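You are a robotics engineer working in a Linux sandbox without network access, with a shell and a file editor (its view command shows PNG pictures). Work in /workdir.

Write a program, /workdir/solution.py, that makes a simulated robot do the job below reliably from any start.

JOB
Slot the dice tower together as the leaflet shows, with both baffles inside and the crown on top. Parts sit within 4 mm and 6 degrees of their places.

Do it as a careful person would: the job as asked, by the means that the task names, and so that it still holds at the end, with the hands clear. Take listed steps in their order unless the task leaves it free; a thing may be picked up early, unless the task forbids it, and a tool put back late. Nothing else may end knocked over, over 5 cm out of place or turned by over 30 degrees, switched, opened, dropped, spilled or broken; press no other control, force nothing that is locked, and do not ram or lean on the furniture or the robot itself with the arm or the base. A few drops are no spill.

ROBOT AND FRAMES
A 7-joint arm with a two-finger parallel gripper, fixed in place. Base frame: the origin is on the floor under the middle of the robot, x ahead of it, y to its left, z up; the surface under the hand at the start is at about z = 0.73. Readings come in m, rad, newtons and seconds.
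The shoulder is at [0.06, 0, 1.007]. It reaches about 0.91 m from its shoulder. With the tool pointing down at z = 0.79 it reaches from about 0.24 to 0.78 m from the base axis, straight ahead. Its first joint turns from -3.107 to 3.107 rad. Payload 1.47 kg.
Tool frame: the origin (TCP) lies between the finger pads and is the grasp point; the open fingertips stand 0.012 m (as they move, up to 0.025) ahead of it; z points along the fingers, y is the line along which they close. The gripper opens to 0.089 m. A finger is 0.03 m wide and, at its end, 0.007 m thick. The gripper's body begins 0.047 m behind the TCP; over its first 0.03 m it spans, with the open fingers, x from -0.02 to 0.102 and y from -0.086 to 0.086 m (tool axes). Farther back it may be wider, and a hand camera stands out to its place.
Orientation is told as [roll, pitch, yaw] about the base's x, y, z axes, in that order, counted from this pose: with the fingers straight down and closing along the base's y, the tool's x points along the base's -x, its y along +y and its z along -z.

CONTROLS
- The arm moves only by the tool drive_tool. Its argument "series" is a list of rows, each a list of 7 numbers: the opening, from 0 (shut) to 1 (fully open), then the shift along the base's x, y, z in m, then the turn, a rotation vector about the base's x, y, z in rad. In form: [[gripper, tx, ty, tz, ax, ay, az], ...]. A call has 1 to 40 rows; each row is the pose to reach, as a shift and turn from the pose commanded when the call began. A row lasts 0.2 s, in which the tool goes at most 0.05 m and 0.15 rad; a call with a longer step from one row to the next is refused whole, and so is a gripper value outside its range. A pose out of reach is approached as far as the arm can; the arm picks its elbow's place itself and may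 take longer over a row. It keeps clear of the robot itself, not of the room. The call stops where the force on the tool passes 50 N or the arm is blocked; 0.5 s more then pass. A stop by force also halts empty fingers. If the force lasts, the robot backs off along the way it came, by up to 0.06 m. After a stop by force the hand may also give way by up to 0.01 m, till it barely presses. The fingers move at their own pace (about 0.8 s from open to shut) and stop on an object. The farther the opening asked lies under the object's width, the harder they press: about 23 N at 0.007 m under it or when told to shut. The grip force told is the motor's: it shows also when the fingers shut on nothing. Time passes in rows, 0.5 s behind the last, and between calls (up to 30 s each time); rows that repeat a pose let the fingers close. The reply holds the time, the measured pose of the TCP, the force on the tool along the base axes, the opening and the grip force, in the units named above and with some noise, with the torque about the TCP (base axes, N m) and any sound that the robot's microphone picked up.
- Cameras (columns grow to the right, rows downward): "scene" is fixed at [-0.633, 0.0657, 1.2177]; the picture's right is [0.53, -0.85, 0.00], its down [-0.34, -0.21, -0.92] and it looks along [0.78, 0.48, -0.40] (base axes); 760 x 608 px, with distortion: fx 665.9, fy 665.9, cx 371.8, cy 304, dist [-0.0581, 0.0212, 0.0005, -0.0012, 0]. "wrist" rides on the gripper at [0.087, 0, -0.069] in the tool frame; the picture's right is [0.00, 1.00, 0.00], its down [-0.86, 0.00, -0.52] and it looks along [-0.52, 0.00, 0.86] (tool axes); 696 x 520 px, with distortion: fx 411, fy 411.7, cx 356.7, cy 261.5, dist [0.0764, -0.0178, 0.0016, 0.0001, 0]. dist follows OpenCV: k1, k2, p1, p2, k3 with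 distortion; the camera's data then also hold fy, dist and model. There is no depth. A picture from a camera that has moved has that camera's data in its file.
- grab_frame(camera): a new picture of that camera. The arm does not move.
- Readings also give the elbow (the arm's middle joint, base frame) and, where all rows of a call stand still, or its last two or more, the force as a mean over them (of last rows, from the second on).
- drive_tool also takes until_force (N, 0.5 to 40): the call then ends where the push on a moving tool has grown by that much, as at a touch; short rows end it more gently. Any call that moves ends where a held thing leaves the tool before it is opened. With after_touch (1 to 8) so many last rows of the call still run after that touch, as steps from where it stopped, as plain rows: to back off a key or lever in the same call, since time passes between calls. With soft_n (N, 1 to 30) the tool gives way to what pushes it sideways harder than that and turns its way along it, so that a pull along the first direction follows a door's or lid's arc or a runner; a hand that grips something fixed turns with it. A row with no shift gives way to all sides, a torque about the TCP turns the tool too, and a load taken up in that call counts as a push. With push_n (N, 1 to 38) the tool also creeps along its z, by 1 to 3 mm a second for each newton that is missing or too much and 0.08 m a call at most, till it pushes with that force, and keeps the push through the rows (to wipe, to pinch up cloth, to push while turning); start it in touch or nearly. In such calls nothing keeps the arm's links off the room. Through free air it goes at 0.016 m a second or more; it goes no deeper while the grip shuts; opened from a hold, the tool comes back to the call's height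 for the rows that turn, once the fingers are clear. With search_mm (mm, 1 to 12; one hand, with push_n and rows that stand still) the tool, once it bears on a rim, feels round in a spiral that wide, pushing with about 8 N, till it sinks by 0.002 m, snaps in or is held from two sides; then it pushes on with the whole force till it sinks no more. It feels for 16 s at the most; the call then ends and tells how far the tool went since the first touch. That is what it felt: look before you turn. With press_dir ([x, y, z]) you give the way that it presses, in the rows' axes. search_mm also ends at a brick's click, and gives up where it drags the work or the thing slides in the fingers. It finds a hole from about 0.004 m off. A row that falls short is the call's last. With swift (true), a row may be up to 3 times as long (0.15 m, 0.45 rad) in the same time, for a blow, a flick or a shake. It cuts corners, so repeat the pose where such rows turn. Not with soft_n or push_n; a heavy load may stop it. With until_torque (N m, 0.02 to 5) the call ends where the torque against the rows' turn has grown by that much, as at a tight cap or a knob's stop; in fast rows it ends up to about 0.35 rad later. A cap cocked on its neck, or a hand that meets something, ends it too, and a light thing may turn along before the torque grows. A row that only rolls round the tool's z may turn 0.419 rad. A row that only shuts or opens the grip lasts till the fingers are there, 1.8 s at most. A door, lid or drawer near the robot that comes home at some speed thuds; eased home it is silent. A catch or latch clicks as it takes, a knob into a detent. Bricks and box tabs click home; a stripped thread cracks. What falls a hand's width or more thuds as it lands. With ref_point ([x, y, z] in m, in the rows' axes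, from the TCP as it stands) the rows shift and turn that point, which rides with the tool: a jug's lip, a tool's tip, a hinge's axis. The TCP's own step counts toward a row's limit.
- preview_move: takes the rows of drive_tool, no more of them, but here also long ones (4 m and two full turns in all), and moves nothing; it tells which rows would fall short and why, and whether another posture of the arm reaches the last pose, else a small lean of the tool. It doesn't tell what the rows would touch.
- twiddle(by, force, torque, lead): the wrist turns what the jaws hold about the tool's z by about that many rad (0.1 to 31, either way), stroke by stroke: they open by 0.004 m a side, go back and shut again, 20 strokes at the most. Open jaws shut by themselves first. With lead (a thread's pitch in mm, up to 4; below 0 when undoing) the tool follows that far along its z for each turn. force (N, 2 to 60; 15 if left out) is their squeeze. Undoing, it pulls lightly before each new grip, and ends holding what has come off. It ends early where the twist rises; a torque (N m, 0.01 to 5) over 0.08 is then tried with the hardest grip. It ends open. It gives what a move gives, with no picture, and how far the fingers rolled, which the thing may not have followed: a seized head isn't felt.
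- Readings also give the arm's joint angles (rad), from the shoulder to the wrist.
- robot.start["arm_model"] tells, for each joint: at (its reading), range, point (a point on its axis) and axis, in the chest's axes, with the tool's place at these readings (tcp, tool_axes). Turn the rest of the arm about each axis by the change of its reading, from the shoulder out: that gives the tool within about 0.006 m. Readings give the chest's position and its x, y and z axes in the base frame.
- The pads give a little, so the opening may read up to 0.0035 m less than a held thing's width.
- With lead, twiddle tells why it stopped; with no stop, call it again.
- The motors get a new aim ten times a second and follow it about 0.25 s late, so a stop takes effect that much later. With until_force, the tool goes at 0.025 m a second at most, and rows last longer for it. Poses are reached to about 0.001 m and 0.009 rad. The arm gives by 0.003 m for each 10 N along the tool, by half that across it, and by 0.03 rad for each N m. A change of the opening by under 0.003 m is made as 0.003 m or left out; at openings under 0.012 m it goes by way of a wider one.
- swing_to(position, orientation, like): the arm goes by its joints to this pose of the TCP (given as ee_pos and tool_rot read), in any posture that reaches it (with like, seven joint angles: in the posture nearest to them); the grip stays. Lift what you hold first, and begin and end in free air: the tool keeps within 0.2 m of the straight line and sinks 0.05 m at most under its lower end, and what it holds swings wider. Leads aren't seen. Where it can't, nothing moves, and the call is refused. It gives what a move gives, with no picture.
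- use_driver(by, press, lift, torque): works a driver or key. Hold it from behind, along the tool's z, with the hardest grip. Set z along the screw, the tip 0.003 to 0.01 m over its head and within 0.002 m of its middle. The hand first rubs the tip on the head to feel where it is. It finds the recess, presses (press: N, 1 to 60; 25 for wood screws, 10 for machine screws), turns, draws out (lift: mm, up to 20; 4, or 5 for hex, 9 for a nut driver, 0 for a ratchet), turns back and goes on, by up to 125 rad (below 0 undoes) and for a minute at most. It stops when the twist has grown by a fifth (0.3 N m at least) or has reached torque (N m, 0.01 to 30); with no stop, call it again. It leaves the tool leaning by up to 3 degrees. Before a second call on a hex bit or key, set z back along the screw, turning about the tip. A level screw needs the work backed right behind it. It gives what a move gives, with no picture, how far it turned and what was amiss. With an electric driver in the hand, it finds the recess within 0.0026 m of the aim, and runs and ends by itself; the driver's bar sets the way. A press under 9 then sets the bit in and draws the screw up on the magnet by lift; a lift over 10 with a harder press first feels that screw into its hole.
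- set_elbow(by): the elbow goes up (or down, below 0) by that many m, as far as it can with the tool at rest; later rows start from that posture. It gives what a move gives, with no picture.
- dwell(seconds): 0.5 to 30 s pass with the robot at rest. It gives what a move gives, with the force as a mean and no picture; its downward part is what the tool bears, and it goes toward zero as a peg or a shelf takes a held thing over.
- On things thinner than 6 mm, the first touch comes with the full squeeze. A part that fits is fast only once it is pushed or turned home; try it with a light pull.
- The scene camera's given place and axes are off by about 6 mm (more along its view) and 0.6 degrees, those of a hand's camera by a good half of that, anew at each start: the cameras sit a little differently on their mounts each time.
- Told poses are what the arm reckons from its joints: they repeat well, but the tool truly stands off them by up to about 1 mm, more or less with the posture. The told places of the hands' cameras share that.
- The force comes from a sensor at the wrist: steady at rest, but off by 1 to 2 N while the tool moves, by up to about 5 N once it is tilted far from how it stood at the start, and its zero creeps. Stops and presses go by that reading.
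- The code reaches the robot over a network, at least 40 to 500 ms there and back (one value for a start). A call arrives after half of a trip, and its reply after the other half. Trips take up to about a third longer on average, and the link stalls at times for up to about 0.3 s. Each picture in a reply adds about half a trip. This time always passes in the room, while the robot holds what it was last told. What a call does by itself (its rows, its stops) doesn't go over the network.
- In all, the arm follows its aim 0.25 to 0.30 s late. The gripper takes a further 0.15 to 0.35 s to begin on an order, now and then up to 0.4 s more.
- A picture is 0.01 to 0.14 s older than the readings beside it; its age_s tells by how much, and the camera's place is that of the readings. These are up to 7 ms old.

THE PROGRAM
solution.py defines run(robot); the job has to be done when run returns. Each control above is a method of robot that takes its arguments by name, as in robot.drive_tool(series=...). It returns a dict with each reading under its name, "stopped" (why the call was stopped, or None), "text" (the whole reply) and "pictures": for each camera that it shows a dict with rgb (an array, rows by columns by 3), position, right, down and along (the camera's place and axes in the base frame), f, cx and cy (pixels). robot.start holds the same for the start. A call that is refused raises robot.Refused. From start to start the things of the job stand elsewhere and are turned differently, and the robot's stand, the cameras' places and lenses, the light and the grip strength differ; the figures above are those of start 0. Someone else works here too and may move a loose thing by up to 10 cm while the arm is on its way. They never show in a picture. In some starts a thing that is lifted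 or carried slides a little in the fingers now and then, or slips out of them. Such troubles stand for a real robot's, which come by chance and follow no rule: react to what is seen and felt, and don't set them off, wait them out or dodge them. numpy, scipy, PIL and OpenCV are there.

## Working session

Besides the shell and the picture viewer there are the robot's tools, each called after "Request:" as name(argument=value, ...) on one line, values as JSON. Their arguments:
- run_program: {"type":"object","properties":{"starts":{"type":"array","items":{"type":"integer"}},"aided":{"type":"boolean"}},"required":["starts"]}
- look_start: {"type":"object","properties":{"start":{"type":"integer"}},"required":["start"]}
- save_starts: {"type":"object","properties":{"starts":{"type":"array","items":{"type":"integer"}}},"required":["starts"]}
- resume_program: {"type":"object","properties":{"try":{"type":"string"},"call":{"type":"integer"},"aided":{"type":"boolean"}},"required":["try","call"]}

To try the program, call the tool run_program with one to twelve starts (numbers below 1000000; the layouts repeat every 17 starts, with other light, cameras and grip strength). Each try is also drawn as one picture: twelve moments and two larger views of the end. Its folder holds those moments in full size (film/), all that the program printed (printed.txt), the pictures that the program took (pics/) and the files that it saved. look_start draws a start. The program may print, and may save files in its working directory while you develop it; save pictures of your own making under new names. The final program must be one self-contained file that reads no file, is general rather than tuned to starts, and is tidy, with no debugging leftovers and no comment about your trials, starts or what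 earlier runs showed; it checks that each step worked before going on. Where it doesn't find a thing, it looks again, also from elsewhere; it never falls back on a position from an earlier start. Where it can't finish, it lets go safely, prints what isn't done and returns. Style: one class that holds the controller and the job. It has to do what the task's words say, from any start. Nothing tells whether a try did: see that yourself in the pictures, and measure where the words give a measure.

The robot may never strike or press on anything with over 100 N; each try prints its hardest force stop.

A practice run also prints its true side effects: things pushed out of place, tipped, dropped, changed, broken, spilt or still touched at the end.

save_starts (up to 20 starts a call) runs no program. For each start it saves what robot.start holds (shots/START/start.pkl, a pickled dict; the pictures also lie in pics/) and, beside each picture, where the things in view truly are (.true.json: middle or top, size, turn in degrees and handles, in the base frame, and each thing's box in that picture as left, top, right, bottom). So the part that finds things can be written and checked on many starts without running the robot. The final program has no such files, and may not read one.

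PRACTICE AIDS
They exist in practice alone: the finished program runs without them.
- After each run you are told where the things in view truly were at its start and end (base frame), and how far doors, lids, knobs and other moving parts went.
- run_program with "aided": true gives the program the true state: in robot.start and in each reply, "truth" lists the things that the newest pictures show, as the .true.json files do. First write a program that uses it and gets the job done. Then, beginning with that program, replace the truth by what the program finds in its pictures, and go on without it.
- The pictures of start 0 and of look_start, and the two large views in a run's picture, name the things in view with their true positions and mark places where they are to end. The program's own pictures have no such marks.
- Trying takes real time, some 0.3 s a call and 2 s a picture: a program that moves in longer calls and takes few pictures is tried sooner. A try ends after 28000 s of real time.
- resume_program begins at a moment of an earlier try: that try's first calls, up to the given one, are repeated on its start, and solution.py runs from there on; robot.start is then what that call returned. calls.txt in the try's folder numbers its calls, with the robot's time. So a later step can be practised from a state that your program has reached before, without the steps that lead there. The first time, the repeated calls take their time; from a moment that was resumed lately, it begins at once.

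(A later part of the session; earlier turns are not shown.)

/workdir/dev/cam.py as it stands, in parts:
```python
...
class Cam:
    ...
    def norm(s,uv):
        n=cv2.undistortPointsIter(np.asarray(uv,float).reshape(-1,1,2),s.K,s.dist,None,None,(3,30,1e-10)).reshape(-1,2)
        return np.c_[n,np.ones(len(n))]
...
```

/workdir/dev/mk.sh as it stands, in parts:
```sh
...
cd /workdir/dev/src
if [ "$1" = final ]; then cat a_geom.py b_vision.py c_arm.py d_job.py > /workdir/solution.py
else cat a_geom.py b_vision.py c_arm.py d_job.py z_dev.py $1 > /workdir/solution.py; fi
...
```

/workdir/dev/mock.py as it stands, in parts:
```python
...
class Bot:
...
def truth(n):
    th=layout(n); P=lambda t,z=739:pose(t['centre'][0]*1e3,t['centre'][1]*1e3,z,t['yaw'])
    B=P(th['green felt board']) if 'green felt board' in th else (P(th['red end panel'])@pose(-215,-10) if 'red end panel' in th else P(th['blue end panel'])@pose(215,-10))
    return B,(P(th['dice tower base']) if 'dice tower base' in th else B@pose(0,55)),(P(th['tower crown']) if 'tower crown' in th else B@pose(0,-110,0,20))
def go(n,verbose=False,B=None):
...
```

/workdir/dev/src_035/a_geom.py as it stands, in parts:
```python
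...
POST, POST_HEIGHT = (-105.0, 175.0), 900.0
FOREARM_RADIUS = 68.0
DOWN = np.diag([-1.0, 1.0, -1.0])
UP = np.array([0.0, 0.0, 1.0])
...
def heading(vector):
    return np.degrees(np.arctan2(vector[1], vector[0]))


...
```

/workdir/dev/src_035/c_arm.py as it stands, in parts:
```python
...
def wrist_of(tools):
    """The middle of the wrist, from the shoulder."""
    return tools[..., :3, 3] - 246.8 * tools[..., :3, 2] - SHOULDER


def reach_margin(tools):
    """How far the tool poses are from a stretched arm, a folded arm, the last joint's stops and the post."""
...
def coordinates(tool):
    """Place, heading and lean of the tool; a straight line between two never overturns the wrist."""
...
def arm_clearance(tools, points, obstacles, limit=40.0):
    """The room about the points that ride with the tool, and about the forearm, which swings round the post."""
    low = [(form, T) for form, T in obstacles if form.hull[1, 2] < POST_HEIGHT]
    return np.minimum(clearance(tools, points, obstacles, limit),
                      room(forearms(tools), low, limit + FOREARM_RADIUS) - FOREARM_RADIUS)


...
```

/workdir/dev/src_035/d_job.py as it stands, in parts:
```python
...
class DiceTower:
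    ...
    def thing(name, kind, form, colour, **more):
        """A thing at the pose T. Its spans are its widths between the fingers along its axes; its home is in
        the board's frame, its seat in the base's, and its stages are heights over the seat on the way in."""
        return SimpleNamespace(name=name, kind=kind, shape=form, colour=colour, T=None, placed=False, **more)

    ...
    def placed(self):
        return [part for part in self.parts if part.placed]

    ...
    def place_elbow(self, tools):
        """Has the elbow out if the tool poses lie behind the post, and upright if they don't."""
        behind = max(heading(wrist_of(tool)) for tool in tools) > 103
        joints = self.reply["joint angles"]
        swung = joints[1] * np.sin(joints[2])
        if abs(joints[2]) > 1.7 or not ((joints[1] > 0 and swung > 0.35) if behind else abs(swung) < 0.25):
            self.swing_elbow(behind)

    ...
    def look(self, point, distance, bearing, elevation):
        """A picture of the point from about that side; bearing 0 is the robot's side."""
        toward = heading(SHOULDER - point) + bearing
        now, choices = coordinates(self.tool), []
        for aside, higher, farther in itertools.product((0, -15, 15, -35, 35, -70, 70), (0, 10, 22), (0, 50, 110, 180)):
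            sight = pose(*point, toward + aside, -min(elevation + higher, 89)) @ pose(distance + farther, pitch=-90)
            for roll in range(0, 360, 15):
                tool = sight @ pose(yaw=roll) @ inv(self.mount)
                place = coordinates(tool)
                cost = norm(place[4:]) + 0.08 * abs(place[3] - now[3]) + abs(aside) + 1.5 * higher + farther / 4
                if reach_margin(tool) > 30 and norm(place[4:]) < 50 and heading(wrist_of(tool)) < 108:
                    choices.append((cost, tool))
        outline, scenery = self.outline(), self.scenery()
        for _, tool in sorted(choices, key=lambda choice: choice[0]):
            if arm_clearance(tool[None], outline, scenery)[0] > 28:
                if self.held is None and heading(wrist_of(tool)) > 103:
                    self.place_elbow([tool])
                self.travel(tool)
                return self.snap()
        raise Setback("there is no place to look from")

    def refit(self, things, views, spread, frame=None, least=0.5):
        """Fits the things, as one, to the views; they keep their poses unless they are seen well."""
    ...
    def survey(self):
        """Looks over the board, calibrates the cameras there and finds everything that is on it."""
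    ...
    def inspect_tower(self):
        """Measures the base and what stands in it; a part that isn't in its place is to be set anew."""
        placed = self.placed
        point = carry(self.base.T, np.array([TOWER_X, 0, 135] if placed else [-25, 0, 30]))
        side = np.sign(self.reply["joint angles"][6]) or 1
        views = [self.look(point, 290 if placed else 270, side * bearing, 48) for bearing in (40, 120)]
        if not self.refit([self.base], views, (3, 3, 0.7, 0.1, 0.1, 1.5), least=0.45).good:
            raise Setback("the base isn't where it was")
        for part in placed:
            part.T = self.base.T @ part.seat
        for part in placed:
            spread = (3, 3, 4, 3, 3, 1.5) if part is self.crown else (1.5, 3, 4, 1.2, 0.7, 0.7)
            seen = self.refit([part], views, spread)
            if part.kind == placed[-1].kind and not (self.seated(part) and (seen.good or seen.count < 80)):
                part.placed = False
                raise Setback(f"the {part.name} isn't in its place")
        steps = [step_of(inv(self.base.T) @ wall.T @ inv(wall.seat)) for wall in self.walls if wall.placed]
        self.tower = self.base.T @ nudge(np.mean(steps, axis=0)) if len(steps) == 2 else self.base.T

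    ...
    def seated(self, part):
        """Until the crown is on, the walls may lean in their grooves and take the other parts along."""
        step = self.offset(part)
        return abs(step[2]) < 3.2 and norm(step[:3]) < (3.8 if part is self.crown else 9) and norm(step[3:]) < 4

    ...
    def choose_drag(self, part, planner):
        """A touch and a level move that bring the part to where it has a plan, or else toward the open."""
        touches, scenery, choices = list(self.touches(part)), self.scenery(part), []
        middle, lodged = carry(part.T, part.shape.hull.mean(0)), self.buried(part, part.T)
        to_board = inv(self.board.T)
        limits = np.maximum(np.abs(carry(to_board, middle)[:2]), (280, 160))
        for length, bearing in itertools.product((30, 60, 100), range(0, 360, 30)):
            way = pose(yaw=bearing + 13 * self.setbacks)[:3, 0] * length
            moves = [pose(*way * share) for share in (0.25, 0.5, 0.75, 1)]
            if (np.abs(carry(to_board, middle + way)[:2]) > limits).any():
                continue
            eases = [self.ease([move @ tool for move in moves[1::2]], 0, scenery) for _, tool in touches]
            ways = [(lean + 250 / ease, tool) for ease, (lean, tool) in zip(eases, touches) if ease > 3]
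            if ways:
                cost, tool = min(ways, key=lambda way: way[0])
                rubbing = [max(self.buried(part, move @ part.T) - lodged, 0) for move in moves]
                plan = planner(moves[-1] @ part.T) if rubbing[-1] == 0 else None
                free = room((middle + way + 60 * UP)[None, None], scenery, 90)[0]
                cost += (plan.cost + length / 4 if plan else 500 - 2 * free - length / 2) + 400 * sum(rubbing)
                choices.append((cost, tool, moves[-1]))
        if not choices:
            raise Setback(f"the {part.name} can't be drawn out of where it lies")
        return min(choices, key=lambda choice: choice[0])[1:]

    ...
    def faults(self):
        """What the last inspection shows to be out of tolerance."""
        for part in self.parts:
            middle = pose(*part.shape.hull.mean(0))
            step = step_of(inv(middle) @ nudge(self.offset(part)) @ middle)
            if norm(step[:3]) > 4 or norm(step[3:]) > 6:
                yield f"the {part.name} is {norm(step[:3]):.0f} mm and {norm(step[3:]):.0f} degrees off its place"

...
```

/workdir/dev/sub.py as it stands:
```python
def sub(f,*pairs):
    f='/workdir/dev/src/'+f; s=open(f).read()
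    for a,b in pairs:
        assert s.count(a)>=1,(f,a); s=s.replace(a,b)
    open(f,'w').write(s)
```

```bash
cd /workdir/dev; grep -h "near the robot" ../runs/014_start26/log.txt ../runs/022_start41/log.txt | cut -c1-130; python3 - <<'E'
from sub import sub
sub('d_job.py',
("""                place = coordinates(tool)
                cost = norm(place[4:]) + 0.08 * abs(place[3] - now[3]) + abs(aside) + 1.5 * higher + farther / 4
                if reach_margin(tool) > 30 and norm(place[4:]) < 50 and heading(wrist_of(tool)) < 108:
                    choices.append((cost, tool))
        outline, scenery = self.outline(), self.scenery()
        for _, tool in sorted(choices, key=lambda choice: choice[0]):
            if arm_clearance(tool[None], outline, scenery)[0] > 28:
                if self.held is None and heading(wrist_of(tool)) > 103:
""","""                place, swing = coordinates(tool), heading(wrist_of(tool))
                cost = norm(place[4:]) + 0.08 * abs(place[3] - now[3]) + abs(aside) + 1.5 * higher + farther / 4
                if reach_margin(tool) > 30 and norm(place[4:]) < 50 and swing < BEHIND_POST + 5:
                    choices.append((cost + 25 * (swing > BEHIND_POST), tool))
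        outline, scenery = self.outline(), self.scenery()
        for _, tool in sorted(choices, key=lambda choice: choice[0]):
            if arm_clearance(tool[None], outline, scenery)[0] > 28:
                if self.held is None and heading(wrist_of(tool)) > BEHIND_POST:
"""),
("for tool in tools) > 103","for tool in tools) > BEHIND_POST"),
("if rubbing[-1] == 0 else None","if rubbing[-1] < 0.02 else None"),
("""        return SimpleNamespace(name=name, kind=kind, shape=form, colour=colour, T=None, placed=False, **more)""",
"""        return SimpleNamespace(name=name, kind=kind, shape=form, colour=colour, T=None, placed=False, hidden=False,
                               **more)"""),
("""            seen = self.refit([part], views, spread)
            if part.kind == placed[-1].kind and not (self.seated(part) and (seen.good or seen.count < 80)):
""","""            seen = self.refit([part], views, spread)
            part.hidden = seen.count < 80
            if part.kind == placed[-1].kind and not (self.seated(part) and (seen.good or part.hidden)):
"""),
("""        \"\"\"What the last inspection shows to be out of tolerance.\"\"\"
        for part in self.parts:
""","""        \"\"\"What the last inspection shows to be out of tolerance; a part that is hidden by then was checked before.\"\"\"
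        for part in (part for part in self.parts if not part.hidden):
"""))
sub('a_geom.py',("FOREARM_RADIUS = 68.0\n","BEHIND_POST = 103.0  # The wrist's heading from which the elbow has to be swung out.\nFOREARM_RADIUS = 68.0\n"))
E
cat > u2.py <<'E'
exec(open('/workdir/dev/mock.py').read().split("def go(")[0])
for n in range(17):
    B,Tb,Tc=truth(n); bot=Bot(n); job=DiceTower(bot)
    job.rough_board=lambda:B[:3,3]; best_places=lambda *a:[(1,B)]
    def find(t,v):
        if t.kind in('base','crown'): t.T=Tb if t is job.base else Tc
        return True
    job.locate=job.locate_plate=find
    L=[]; sn=job.snap
    def snap():
        c=coordinates(job.tool); w=wrist_of(job.tool); L.append('%4.0f/%2.0f/%3.0f'%(c[3],norm(c[4:]),heading(w))); return sn()
    job.snap=snap; job.survey(); print('%2d'%n,*L,'SWING' if hasattr(bot,'J') else '',flush=True)
E
timeout 570 python3 u2.py
```

```text
  #136 t401 34  [-33.6 579.1 952.6] F[0.4 0.2 -0.4] w6.0 J[1.9 1.0 0.4 0.8 -1.0 2.1 0.6] sw16 stopped in row 32: the arm was block
  #164 t512 30  [-66.5 557.7 992.1] F[0.0 0.3 -0.3] w6.0 J[1.9 1.0 0.7 0.7 -1.2 2.2 0.7] sw21 stopped in row 24: the arm was block
  #360 t1023 32  [-51.2 626.9 949.0] F[-0.2 0.3 -0.3] w6.1 J[1.9 1.3 0.8 0.5 -1.6 2.1 0.4] sw-0 stopped in row 30: the arm was blo
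  #388 t1131 31  [-50.1 629.8 956.2] F[-0.7 0.0 -1.0] w6.1 J[1.9 1.2 0.8 0.4 -1.6 2.1 0.5] sw-1 stopped in row 29: the arm was blo
  #664 t2101 6  [-48.9 631.1 949.0] F[-0.7 -0.1 -1.0] w6.1 J[1.9 1.3 0.7 0.4 -1.5 2.1 0.4] sw-3 stopped in row 2: the arm was bloc
 0    2/13/ 80   78/36/101  -36/ 1/ 82  223/ 1/101  199/24/ 96  217/ 6/ 98   82/ 4/ 82  -23/ 4/ 89 
 1   -1/13/ 78   59/36/101  -40/ 1/ 80  220/ 1/ 96  180/13/101  210/ 4/ 97   98/ 4/ 98  -30/ 4/ 82 
 2    4/13/ 83   80/36/101  -35/ 1/ 85  225/ 1/102  185/23/ 97  214/ 4/102   88/ 4/ 88  -26/ 4/ 87 
 3   -3/13/ 75   74/36/ 99  -39/ 1/ 76  219/ 1/ 98  181/14/102  210/ 4/ 99   92/ 4/ 92  -30/ 4/ 80 
 4   -9/13/ 70  -23/30/101  -45/ 1/ 71  213/ 1/ 92  176/13/ 97  196/ 9/ 95   70/ 4/ 69  -31/ 4/ 81 
 5   -0/13/ 78   60/36/103  -39/ 1/ 80  221/ 1/ 97  181/13/102  210/ 4/ 98   95/ 4/ 95  -30/ 4/ 83 
 6   -3/13/ 76   58/36/102  -41/ 1/ 77  219/ 1/ 96  180/13/102  211/ 4/ 99   76/ 4/ 76  -29/ 4/ 83 
 7   -3/13/ 76   58/35/101  -41/ 1/ 78  219/ 1/ 96  180/13/101  209/ 4/ 97   83/ 4/ 83  -31/ 4/ 81 
 8   -2/13/ 76   75/36/ 99  -39/ 1/ 78  220/ 1/ 99  181/15/103  207/ 4/ 97   89/ 4/ 89  -33/ 4/ 78 
 9   -8/13/ 70  -37/29/ 99  -45/ 1/ 72  214/ 1/ 93  177/13/ 98  205/ 4/ 94   71/ 4/ 71  -35/ 4/ 76 
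10  -38/13/ 41  -38/31/ 72  -76/ 1/ 43  184/ 1/ 61  145/13/ 66  173/ 4/ 61   52/ 4/ 52  -67/ 4/ 45 
11  -10/13/ 69  -38/29/ 99  -46/ 1/ 70  212/ 1/ 92  176/13/ 98  203/ 4/ 93   82/ 4/ 82  -37/ 4/ 74 
12    2/13/ 81   78/36/100  -36/ 1/ 83  224/ 1/100  184/23/ 96  213/ 4/100   98/ 4/ 98  -27/ 4/ 85 
13    5/13/ 83   80/36/101  -35/ 1/ 85  225/ 1/102  185/23/ 97  215/ 4/102   96/ 4/ 96  -25/ 4/ 87 
14   -6/13/ 73  -49/28/100  -41/ 1/ 74  217/ 1/ 96  181/13/102  208/ 4/ 97   80/ 4/ 80  -32/ 4/ 79 
15   -3/13/ 75  -45/27/102  -38/ 1/ 76  220/ 1/100  213/24/ 96  211/ 4/101   81/ 4/ 81  -29/ 4/ 81 
16    3/13/ 81   96/36/ 96  -33/ 1/ 82  240/ 1/101  218/25/101  203/ 9/103  116/ 9/ 98  -25/ 4/ 86 
```

```bash
cd /workdir; grep -l "side wall slipped" runs/*/log.txt runs/*/printed.txt 2>/dev/null | cut -d/ -f2 | sort -u | while read r; do echo "$r: $(grep -c 'side wall slipped' runs/$r/log.txt) $(grep -h 'guess .* side wall' runs/$r/log.txt | sed 's/.*->//' | awk -F, '($3<900 || $5>8 || $5<-8 || $6+0>8 || $6+0<-8)' | head -2 | tr '\n' ' ') :: $(tail -2 runs/$r/printed.txt | head -1 | cut -c1-70)"; done; sed -n 160,177p dev/src/a_geom.py; sed -n 186,202p dev/src/a_geom.py; for r in 013 014 022 025 035; do grep -h "SETBACK.*slipped" runs/${r}_*/log.txt; done | sort | uniq -c
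```

```text
017_start25: 1  None  [-43.9, 661.4, 741.6, 90.0, 0.4, -90.2]  :: 
017_start29: 1  None  [321.9, 806.3, 736.3, -57.7, -4.3, -92.6]  :: 
019_start27: 1  None  None  :: Not done: the second side wall isn't set; the upper baffle isn't set; 
019_start33: 1  None  [153.4, 763.4, 854.5, 2.3, -0.2, -57.5]  :: Not done: the second side wall isn't set; the upper baffle isn't set; 
022_start42: 1  None  [161.8, 670.1, 743.5, 112.0, 15.4, 101.0]  :: Not done: the second side wall isn't set; the upper baffle isn't set; 
    boxes = np.array([bounds(solid) for solid in solids])
    return SimpleNamespace(solids=solids, points=points[real], tangents=tangents[real], boxes=boxes,
                           hull=np.array([boxes[:, 0].min(0), boxes[:, 1].max(0)]))


# ---------------------------------------------------------------- the things of the job
# A plate's frame lies in the middle of its top edge, with y across its thickness and z up.

def wall_shape():
    def flank(side):
        x, z = abs(SLOT_ENDS[side][0]), SLOT_ENDS[side][1]
        slot = [(35.7, 19.3), (32.0, 18.2), (2.0, -2.9), (-2.0, 2.9), (29.0, 24.6), (35.7, 32.0)]
        top = [(45, 208.5), (43.5, 210), (40.5, 210), (38.5, 207), (38.5, 174), (31.5, 174),
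               (31.5, 207), (29.5, 210)]
        outline = [(45, 0)] + [(x + u, z + v) for u, v in slot] + top
        return [(side * u, v - WALL_HEIGHT) for u, v in outline]
    return shape(prism("xz", flank(1) + flank(-1)[::-1], -3, 3))

    return shape(prism("xz", mirrored(half), -3, 3))


def base_shape():
    grooved = [(56, 0), (56, 31), (44, 31), (42.3, 29), (42.3, 12), (35.7, 12), (35.7, 29), (34, 31)]
    return shape(block(-112, -101, -56, 56, 0, 31), prism("yz", mirrored(grooved), -101, -9),
                 block(-9, 2, -56, 56, 0, 31), prism("xz", [(-84, 31), (-84, 67), (-15, 31)], -32.5, 32.5),
                 block(2, 104, -48, 48, 0, 13), block(2, 104, -56, -48, 0, 35), block(2, 104, 48, 56, 0, 35),
                 block(104, 112, -56, 56, 0, 35))


def crown_shape():
    def side(end, corner):
        return mirrored([(end, 0), (end, 32), (corner, 32), (corner, 22), (9.7, 22), (9.7, 32)])
    return shape(prism("xz", side(52, 26.4), 43, 49), prism("xz", side(52, 26.4), -49, -43),
                 prism("yz", side(43, 29.3), 46, 52), prism("yz", side(43, 29.3), -52, -46))

      4 !! SETBACK the base slipped out of the fingers
      2 !! SETBACK the blue end panel slipped out of the fingers
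      3 !! SETBACK the crown slipped out of the fingers
      1 !! SETBACK the second side wall slipped out of the fingers
      2 !! SETBACK the upper baffle slipped out of the fingers
```

```bash
cd /workdir/dev; sed -n 1,160p src/a_geom.py; ./mk.sh final; wc /workdir/solution.py; awk 'length>120' /workdir/solution.py | wc -l; python3 -m pyflakes /workdir/solution.py 2>&1 | head; grep -n "open(\|pickle\|print(" /workdir/solution.py
```

```text
"""Slots the dice tower together: walls, baffles, end panels and crown, in the leaflet's order.

Lengths are in mm and angles in degrees; poses are 4 x 4 matrices in the robot's base frame.
Things are found by fitting their known shapes to the hand camera's pictures.
"""
import contextlib
import functools
import itertools
from types import SimpleNamespace

import cv2
import numpy as np
from numpy.linalg import inv, norm
from scipy.optimize import least_squares
from scipy.sparse.csgraph import dijkstra
from scipy.spatial.transform import Rotation

TABLE, FELT = 730.0, 739.0
SHOULDER = np.array([60.0, 0.0, 1007.0])
POST, POST_HEIGHT = (-105.0, 175.0), 900.0
BEHIND_POST = 103.0  # The wrist's heading from which the elbow has to be swung out.
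FOREARM_RADIUS = 68.0
DOWN = np.diag([-1.0, 1.0, -1.0])
UP = np.array([0.0, 0.0, 1.0])
MOST_SETBACKS = 14
SLOPE = 35.0
DRAG_LEANS = ((0, 0), (20, 0), (-20, 0), (40, 0), (-40, 0), (0, 20), (0, -20), (0, 40), (0, -40))
TOWER_X, WALL_Y, GROOVE_Z, WALL_HEIGHT = -55.0, 39.0, 12.0, 210.0
SLOT_ENDS = {-1: (-9.3, 134.1), 1: (9.3, 85.6)}
# Chroma as it differs from that of the racks, and the range of brightness as a share of theirs.
BIRCH, WALNUT, YELLOW = (0.07, 0.125, 0.36, 1.25), (0.10, 0.07, 0.03, 0.6), (0.09, 0.38, 0.15, 1.3)
BLUE, RED = (-0.19, -0.28, 0.1, 1.2), (0.39, 0.03, 0.1, 1.1)


# ---------------------------------------------------------------- geometry

def pose(x=0.0, y=0.0, z=0.0, yaw=0.0, pitch=0.0, roll=0.0):
    T = np.eye(4)
    T[:3, :3] = Rotation.from_euler("ZYX", [yaw, pitch, roll], degrees=True).as_matrix()
    T[:3, 3] = x, y, z
    return T


def nudge(step):
    """The pose of a shift and a rotation vector."""
    T = pose(*step[:3])
    T[:3, :3] = Rotation.from_rotvec(step[3:], degrees=True).as_matrix()
    return T


def step_of(T):
    return np.r_[T[:3, 3], Rotation.from_matrix(T[:3, :3]).as_rotvec(degrees=True)]


def apart(A, B):
    """Distance and angle between two poses."""
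    step = step_of(inv(A) @ B)
    return norm(step[:3]), norm(step[3:])


def carry(T, points):
    return points @ T[:3, :3].T + T[:3, 3]


def unit(vectors):
    return vectors / norm(vectors, axis=-1, keepdims=True)


def heading(vector):
    return np.degrees(np.arctan2(vector[1], vector[0]))


def wrap(angle):
    return (angle + 180.0) % 360.0 - 180.0


def cross2(a, b):
    return a[..., 0] * b[..., 1] - a[..., 1] * b[..., 0]


def prism(plane, outline, low, high):
    """An outline in the plane 'xy', 'xz' or 'yz', drawn out along the third axis."""
    axes = {"xy": [0, 1, 2], "xz": [0, 2, 1], "yz": [1, 2, 0]}[plane]
    return SimpleNamespace(axes=axes, outline=np.array(outline, float), low=low, high=high)


def block(x0, x1, y0, y1, z0, z1):
    return prism("xy", [(x0, y0), (x1, y0), (x1, y1), (x0, y1)], z0, z1)


def mirrored(half):
    return list(half) + [(-u, v) for u, v in reversed(half)]


def corners(solid):
    """The corners of a prism's two faces."""
    faces = [np.c_[solid.outline, np.full(len(solid.outline), w)] for w in (solid.low, solid.high)]
    return np.array(faces)[..., np.argsort(solid.axes)]


def pierced(solid, starts, ends):
    """Which of the segments pass through the prism."""
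    a, d = starts[:, solid.axes], (ends - starts)[:, solid.axes] + [1e-7, 2e-7, 3e-7]
    faces = (np.array([[solid.low], [solid.high]]) - a[:, 2]) / d[:, 2]
    enter, leave = faces.min(0).clip(0, None), faces.max(0).clip(None, 1)
    hits = enter < leave
    sides = np.roll(solid.outline, -1, 0) - solid.outline
    gap, d = solid.outline - a[hits, None, :2], d[hits, None, :2]
    skew = cross2(d, sides)
    along, on_side = cross2(gap, sides) / skew, cross2(gap, d) / skew
    ahead = (on_side >= 0) & (on_side < 1) & (along > enter[hits, None])
    hits[hits] = (ahead.sum(1) % 2 == 1) | (ahead & (along < leave[hits, None])).any(1)
    return hits


def inside(solids, points):
    return np.any([pierced(solid, points, points) for solid in solids], axis=0)


def bounds(solid):
    points = corners(solid).reshape(-1, 3)
    return np.array([points.min(0), points.max(0)])


def skin(boxes, spacing=10.0):
    """Points all over the faces of the boxes."""
    points = []
    for low, high in boxes:
        axes = [np.linspace(a, b, int((b - a) / spacing) + 2) for a, b in zip(low, high)]
        grid = np.stack(np.meshgrid(*axes), -1).reshape(-1, 3)
        points.append(grid[((grid == low) | (grid == high)).any(1)])
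    return np.vstack(points)


def filling(form, count):
    """Points strewn through the shape."""
    points = np.random.default_rng(0).uniform(*form.hull, (12 * count, 3))
    return points[inside(form.solids, points)][:count]


def shape(*solids):
    """A union of prisms, with points and directions along its real edges."""
    points, tangents = [], []
    for solid in solids:
        faces = corners(solid)
        starts = np.vstack([faces[0], faces[1], faces[0]])
        ends = np.vstack([*np.roll(faces, -1, 1), faces[1]])
        for a, b in zip(starts, ends):
            length = norm(b - a)
            if length > 4.5:
                count = int(np.clip(length / 3, 6, 30))
                points.append(a + np.outer((np.arange(count) + 1) / (count + 1), b - a))
                tangents.append(np.tile((b - a) / length, (count, 1)))
    points, tangents = np.vstack(points), np.vstack(tangents)
    across = np.cross(tangents, [0.31, 0.57, 0.76])
    across *= 0.3 / norm(across, axis=1, keepdims=True)
    filled = sum(inside(solids, points + np.cos(a) * across + np.sin(a) * np.cross(tangents, across))
                 for a in np.arange(16) * np.pi / 8)
    real = (filled != 8) & (filled != 16)
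    boxes = np.array([bounds(solid) for solid in solids])
 1568  9990 80988 /workdir/solution.py
0
python3.13: No module named pyflakes
1552:                print("Setback:", setback)
1564:        print("Not done: " + "; ".join(faults) if faults else "The dice tower is complete.")
```

```bash
cd /workdir/dev; cat src/b_vision.py
```

```text
# ---------------------------------------------------------------- vision

def make_view(picture):
    """A picture with its lens and its camera's pose as the robot tells it."""
    told = pose(*np.multiply(picture["position"], 1e3))
    left, _, right = np.linalg.svd(np.array([picture[axis] for axis in ("right", "down", "along")]).T)
    told[:3, :3] = left @ right
    rgb = np.ascontiguousarray(picture["rgb"][..., :3], np.uint8)
    lens = np.array([[picture["f"], 0, picture["cx"]], [0, picture.get("fy", picture["f"]), picture["cy"]],
                     [0, 0, 1]])
    return SimpleNamespace(rgb=rgb, tones=cv2.GaussianBlur(16 * np.sqrt(rgb, dtype=np.float32), None, 0.6),
                           lens=lens, dist=np.array(picture.get("dist", np.zeros(5)), float),
                           told=told, T=told, tool=None, riders=[])


def project(view, points):
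    """The points' pixels, far off the picture for those that the camera doesn't face."""
    local = carry(inv(view.T), points)
    depth = np.maximum(local[..., 2], 1e-3)
    x, y = local[..., 0] / depth, local[..., 1] / depth
    k1, k2, p1, p2, k3 = view.dist
    r2 = np.minimum(x * x + y * y, 2.0)
    gain = 1 + r2 * (k1 + r2 * (k2 + r2 * k3))
    bent = np.stack([x * gain + 2 * p1 * x * y + p2 * (r2 + 2 * x * x),
                     y * gain + 2 * p2 * x * y + p1 * (r2 + 2 * y * y)], -1)
    return np.where(r2[..., None] < 2.0, bent * np.diag(view.lens)[:2] + view.lens[:2, 2], -1e4)


def sights(view, pixels):
    """Unit rays through the pixels, in the camera's frame."""
    flat = cv2.undistortPoints(np.asarray(pixels, float).reshape(-1, 1, 2), view.lens, view.dist)
    rays = np.c_[flat.reshape(-1, 2), np.ones(len(flat))]
    return rays / norm(rays, axis=1, keepdims=True)


def visible(view, points, others=(), border=5):
    """Which points show in the picture, behind neither the hand nor any of the (shape, pose) pairs."""
    pixels = project(view, points)
    seen = (pixels > border).all(1) & (pixels < np.array(view.rgb.shape[1::-1]) - border).all(1)
    eye = view.T[:3, 3]
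    points = points + 0.4 * (eye - points) / norm(eye - points, axis=1, keepdims=True)
    for form, T in [*others, *view.riders]:
        to_local = inv(T)
        starts, end = carry(to_local, points[seen]), carry(to_local, eye)
        seen[seen] = ~np.any([pierced(solid, starts, end) for solid in form.solids], axis=0)
    return seen


def sample(image, pixels):
    pixels = pixels.astype(np.float32)
    return cv2.remap(image, pixels[..., 0], pixels[..., 1], cv2.INTER_LINEAR,
                     borderMode=cv2.BORDER_REPLICATE)


def chroma(rgb):
    """Red over green, and green over blue, whatever the brightness."""
    red, green, blue = np.moveaxis(rgb.astype(np.float32), -1, 0)
    return (red - green) / (red + green + 8), (green - blue) / (green + blue + 8)


def edge_profiles(view, points, tangents, frame, span):
    """Edge strength across each model edge, in half pixels, and how steps of the frame shift the edge."""
    pixels = project(view, points)
    along = project(view, points + 0.1 * tangents) - pixels
    along /= norm(along, axis=1, keepdims=True) + 1e-12
    across = along[:, ::-1] * [-1, 1]
    line = pixels[:, None] + np.arange(-span - 0.5, span + 0.6, 0.5)[:, None] * across[:, None]
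    tones = sum(sample(view.tones, line + shift * along[:, None]) for shift in (-2, -1, 0, 1, 2)) / 5
    strength = norm(tones[:, 2:] - tones[:, :-2], axis=2)
    moved = [project(view, carry(frame @ nudge(0.01 * step) @ inv(frame), points)) for step in np.eye(6)]
    return strength, np.stack([((m - pixels) * across).sum(1) * 100 for m in moved], 1)


def nearest_edges(strength, expected, span):
    """Where each profile has its best peak near the expected offset, and whether it has one."""
    offsets = np.arange(1, strength.shape[1] - 1) / 2 - span
    before, middle, after = strength[:, :-2], strength[:, 1:-1], strength[:, 2:]
    peaks = (middle >= before) & (middle > after) & (middle > 2.0)
    merit = peaks * np.sqrt(middle) * np.exp(-0.5 * ((offsets - expected[:, None]) / 1.2) ** 2)
    best = np.arange(len(merit)), merit.argmax(1)
    bend = np.minimum(before[best] - 2 * middle[best] + after[best], -1e-6)
    return offsets[best[1]] + 0.25 * (before[best] - after[best]) / bend, middle[best] * (merit[best] > 0.05)


def search_step(strength, slopes, spread, span):
    """The step, within about twice the spread, that lays most model edges on picture edges."""
    random = np.random.default_rng(0)
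    keep = random.permutation(len(slopes))[:500]
    merit, slopes = strength[keep] / (strength[keep] + 8), slopes[keep]
    merit[:, [0, -1]] = merit.mean()
    best = np.zeros((1, 6))
    for scale in (1.0, 0.4, 0.15, 0.06):
        steps = np.vstack([best, best[random.integers(len(best), size=2500)]
                           + random.normal(size=(2500, 6)) * spread * scale])
        columns = np.rint(2 * (steps @ slopes.T + span)).astype(int).clip(0, merit.shape[1] - 1)
        scores = merit[np.arange(len(merit)), columns].mean(1)
        scores -= 0.002 * ((steps / (spread + 1e-9)) ** 2).sum(1)
        best = steps[np.argsort(-scores)[:12]]
    return best[0]


def fit(parts, frame, views, spread, others=(), rounds=3):
    """Moves the (shape, pose) parts as one until their edges lie on those of the pictures.

    The spread tells how far they may be off, along and about the frame's axes. Returns the motion,
    the share of visible edge points that found an edge, and the number of visible points.
    """
    spread = np.array(spread, float)
    motion, total, share, count = np.eye(4), np.zeros(6), 0.0, 0
    for round_ in range(rounds):
        placed = [(form, motion @ T) for form, T in parts]
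        points = np.vstack([carry(T, form.points) for form, T in placed])
        tangents = np.vstack([form.tangents @ T[:3, :3].T for form, T in placed])
        span = 40 if round_ == 0 else 6
        data = []
        for view in views:
            rays = points - view.T[:3, 3]
            seen = visible(view, points, [*placed, *others])
            seen &= norm(np.cross(rays, tangents), axis=1) > 0.1 * norm(rays, axis=1)
            if seen.any():
                data.append(edge_profiles(view, points[seen], tangents[seen], motion @ frame, span))
        count = sum(len(slopes) for _, slopes in data)
        if count < 12:
            return SimpleNamespace(motion=np.eye(4), share=0.0, count=count)
        strength, slopes = (np.vstack(column) for column in zip(*data))
        step = search_step(strength, slopes, spread, span) if round_ == 0 else np.zeros(6)
        stiffness = np.diag(2.0 / (spread + 1e-4) ** 2)
        for _ in range(6):
            found, height = nearest_edges(strength, slopes @ step, span)
            weight = height / (height + 6) / (1 + ((found - slopes @ step) / 0.6) ** 2) ** 2
            step = np.linalg.solve(slopes.T * weight @ slopes + stiffness,
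                                   slopes.T * weight @ found - stiffness @ total)
        share = np.mean((np.abs(found - slopes @ step) < 0.8) & (height > 3))
        total += step
        motion = motion @ frame @ nudge(step) @ inv(frame)
    return SimpleNamespace(motion=motion, share=share, count=count)


def hand_eye(views):
    """The camera's true pose in its told frame, from features that several views share."""
    sift, features, pairs = cv2.SIFT_create(2500, contrastThreshold=0.01), [], []
    for view in views:
        keys, marks = sift.detectAndCompute(cv2.cvtColor(view.rgb, cv2.COLOR_RGB2GRAY), None)
        features.append((sights(view, np.array([key.pt for key in keys]) - 0.25), marks))
    for i, j in itertools.combinations(range(len(views)), 2):
        matches = cv2.BFMatcher().knnMatch(features[i][1], features[j][1], k=2)
        good = [(a.queryIdx, a.trainIdx) for a, b in matches if a.distance < 0.75 * b.distance]
        if len(good) >= 8 and apart(views[i].told, views[j].told)[0] > 30:
            first, second = np.array(good).T
            pairs.append([views[i].told, views[j].told, features[i][0][first], features[j][0][second]])

    def meeting(step, told_a, told_b, rays_a, rays_b):
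        A, B = told_a @ nudge(step), told_b @ nudge(step)
        a, b, baseline = rays_a @ A[:3, :3].T, rays_b @ B[:3, :3].T, B[:3, 3] - A[:3, 3]
        normal = np.cross(a, b)
        size = norm(normal, axis=1)
        far_a, far_b = ((np.cross(baseline, ray) * normal).sum(1) / size ** 2 for ray in (b, a))
        miss = normal @ baseline / size / (np.abs(far_a) + np.abs(far_b)) * 2 * views[0].lens[0, 0]
        return miss, A[2, 3] + far_a * a[:, 2]

    def misses(step):
        return np.concatenate([meeting(step, *pair)[0] for pair in pairs] + [step / [9, 9, 9, 1, 1, 1]])

    step = np.zeros(6)
    for limit in (25, 6, 2.5):
        for pair in pairs:
            miss, height = meeting(step, *pair)
            keep = (np.abs(miss) < limit) & (np.abs(height - TABLE - 100) < 140)
            pair[2:] = pair[2][keep], pair[3][keep]
        step = least_squares(misses, step, loss="soft_l1", f_scale=0.5).x
    return nudge(step)


def top_view(views, centre, reach, cell, paint, others=()):
    """The mean of paint(rgb) over the views, on a level grid about the centre; 0 where none sees."""
    axis = np.arange(-reach, reach + 1, cell)
    grid = np.stack([*np.meshgrid(axis, axis), np.zeros((len(axis),) * 2)], -1) + centre
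    total, count = 0.0, 1e-3
    for view in views:
        seen = visible(view, grid.reshape(-1, 3), others).reshape(grid.shape[:2])
        colours = sample(cv2.GaussianBlur(view.rgb, None, 1.5), project(view, grid))
        total, count = total + paint(colours) * seen, count + seen
    return (total / count).astype(np.float32), grid


def distinct(scored, count):
    """The best of the (score, pose) pairs that differ from one another."""
    chosen = []
    for score, T in sorted(scored, key=lambda pair: -pair[0]):
        if all(np.hypot(*apart(T, other)) > 15 for _, other in chosen):
            chosen.append((score, T))
    return chosen[:count]


def best_places(image, grid, pattern, size, yaws, count):
    """Level poses at which pattern(x, y) best matches the top view, the best first."""
    cell = grid[0, 1, 0] - grid[0, 0, 0]
    x, y = np.meshgrid(*[np.arange(-(size // cell), size // cell + 1) * cell] * 2)
    places = []
    for yaw in yaws:
        c, s = np.cos(np.radians(yaw)), np.sin(np.radians(yaw))
        stamp = pattern(c * x + s * y, c * y - s * x).astype(np.float32)
        scores = cv2.filter2D(image, -1, stamp / np.abs(stamp).sum(), borderType=cv2.BORDER_CONSTANT)
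        at = np.unravel_index(scores.argmax(), scores.shape)
        places.append((float(scores[at]), pose(*grid[at], yaw)))
    return distinct(places, count)


def greenness(rgb):
    red, yellow = chroma(rgb)
    return np.clip((yellow - red - 0.07) / 0.04, -1, 1) * (np.abs(red + yellow) < 0.3) * (rgb.max(-1) > 20)


def rectangle(x, y, half_x, half_y):
    return (np.abs(x) < half_x) & (np.abs(y) < half_y)


def contrast(plus, minus):
    return plus / plus.sum() - minus / minus.sum()


def board_pattern(x, y):
    felt = rectangle(x, y, 300, 180) & ~rectangle(np.abs(x) - 215, y + 30, 60, 125)
    return contrast(felt, rectangle(x, y, 330, 210) & ~felt)


def base_pattern(x, y):
    wood = rectangle(x, y, 112, 56) & ~rectangle(x - 53, y, 51, 48)
    return contrast(wood, rectangle(x, y, 128, 72) & ~wood)


def crown_pattern(x, y):
    wood = rectangle(x, y, 53, 50) & ~rectangle(x, y, 45, 42)
    return contrast(wood, rectangle(x, y, 68, 65) & ~rectangle(x, y, 58, 55) | rectangle(x, y, 36, 33))


def likeness(rgb, colour, rack):
    """From -1 to 1: how well the pixels match a colour, which is given as it differs from the racks'."""
    red, yellow, dimmest, brightest = colour
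    off = np.subtract(chroma(rgb), np.add(chroma(rack), [red, yellow]).reshape(2, 1, 1))
    light = rgb.sum(-1) / rack.sum()
    match = 3 - 2 * np.hypot(*off) / (0.035 + 0.3 * np.hypot(red, yellow))
    return np.min([match, 12 * (light - dimmest), 12 * (brightest - light)], axis=0).clip(-1, 1)


def silhouette(view, things):
    """The pixels that the (shape, pose) pairs cover."""
    mask = np.zeros(view.rgb.shape[:2], np.uint8)
    for form, T in things:
        for solid in form.solids:
            pixels = project(view, carry(T, skin([bounds(solid)], 30)))
            pixels = pixels[pixels[:, 0] > -1e4]
            if len(pixels):
                cv2.fillConvexPoly(mask, cv2.convexHull(pixels.round().astype(np.int32)), 1)
    return mask > 0


def likely_poses(form, views, masks, board, count):
    """Poses on and about the board, at any tilt, in which the shape fills out what the masks show.

    A mask is positive where a view shows the thing, negative where it doesn't, and 0 where it can't tell.
    """
    low, cell, size = np.array([-440.0, -320.0, -12.0]), 4.0, np.array([220, 160, 68])
    cells = np.moveaxis(np.indices(size), 0, -1).reshape(size[0], -1, 3) * cell + low
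    total, weight = 0.0, 1.0
    for view, mask in zip(views, masks):
        value = sample(np.pad(mask.astype(np.float32), 1), project(view, carry(board, cells)) + 1)
        total, weight = total + value, weight + np.abs(value)
    volume = np.pad((total / weight).reshape(size), 1, constant_values=-1)
    middle = form.hull.mean(0)
    body = filling(form, 120) - middle
    rim = (filling(form, 600) - middle) * np.where(np.ptp(form.hull, axis=0) > 10, 1.25, 1)
    points = np.vstack([body, rim[~inside(form.solids, rim + middle)][:80]])

    def remoteness(centres):
        return norm((np.abs(centres[..., :2]) - [280, 160]).clip(0), axis=-1) / 400

    def merit(centres, turns):
        at = (points @ turns.as_matrix().transpose(0, 2, 1) + centres[:, None] - low) / cell + 1
        values = volume[tuple(np.moveaxis(np.rint(at).clip(0, size + 1).astype(int), -1, 0))]
        return values[:, :len(body)].mean(1) - 0.5 * values[:, len(body):].mean(1) - remoteness(centres)

    random = np.random.default_rng(0)
    odds = (total / weight - remoteness(cells)).clip(0.01).ravel() ** 5
    centres = cells.reshape(-1, 3)[random.choice(len(odds), 3000, p=odds / odds.sum())]
    angles = random.uniform(0, 360, centres.shape)
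    turns = Rotation.from_euler("ZYX", angles - angles % [1, 90, 90], degrees=True)
    flips = Rotation.from_rotvec([[0, 0, 0], [180, 0, 0], [0, 180, 0], [0, 0, 180], [0, 0, 90]], degrees=True)
    merits = merit(centres, turns)
    for keep, rounds, scale in ((1500, 15, 14), (500, 30, 7), (150, 60, 3), (80, 80, 1.2)):
        best = np.argsort(-merits)[:keep]
        centres, turns, merits = centres[best], turns[best], merits[best]
        for _ in range(rounds):
            steps = random.normal(0, scale, (keep, 6)) * (random.random((keep, 6)) < 0.6)
            moved = centres + steps[:, :3]
            turned = (turns * flips[random.choice(5, keep, p=[0.84, 0.04, 0.04, 0.04, 0.04])]
                      * Rotation.from_rotvec(steps[:, 3:], degrees=True))
            new = merit(moved, turned)
            better = new > merits
            centres[better], turns[better], merits[better] = moved[better], turned[better], new[better]
    poses = [board @ nudge(np.r_[centre, turn.as_rotvec(degrees=True)]) @ pose(*-middle)
             for centre, turn in zip(centres, turns)]
    return distinct(zip(merits, poses), count)
```

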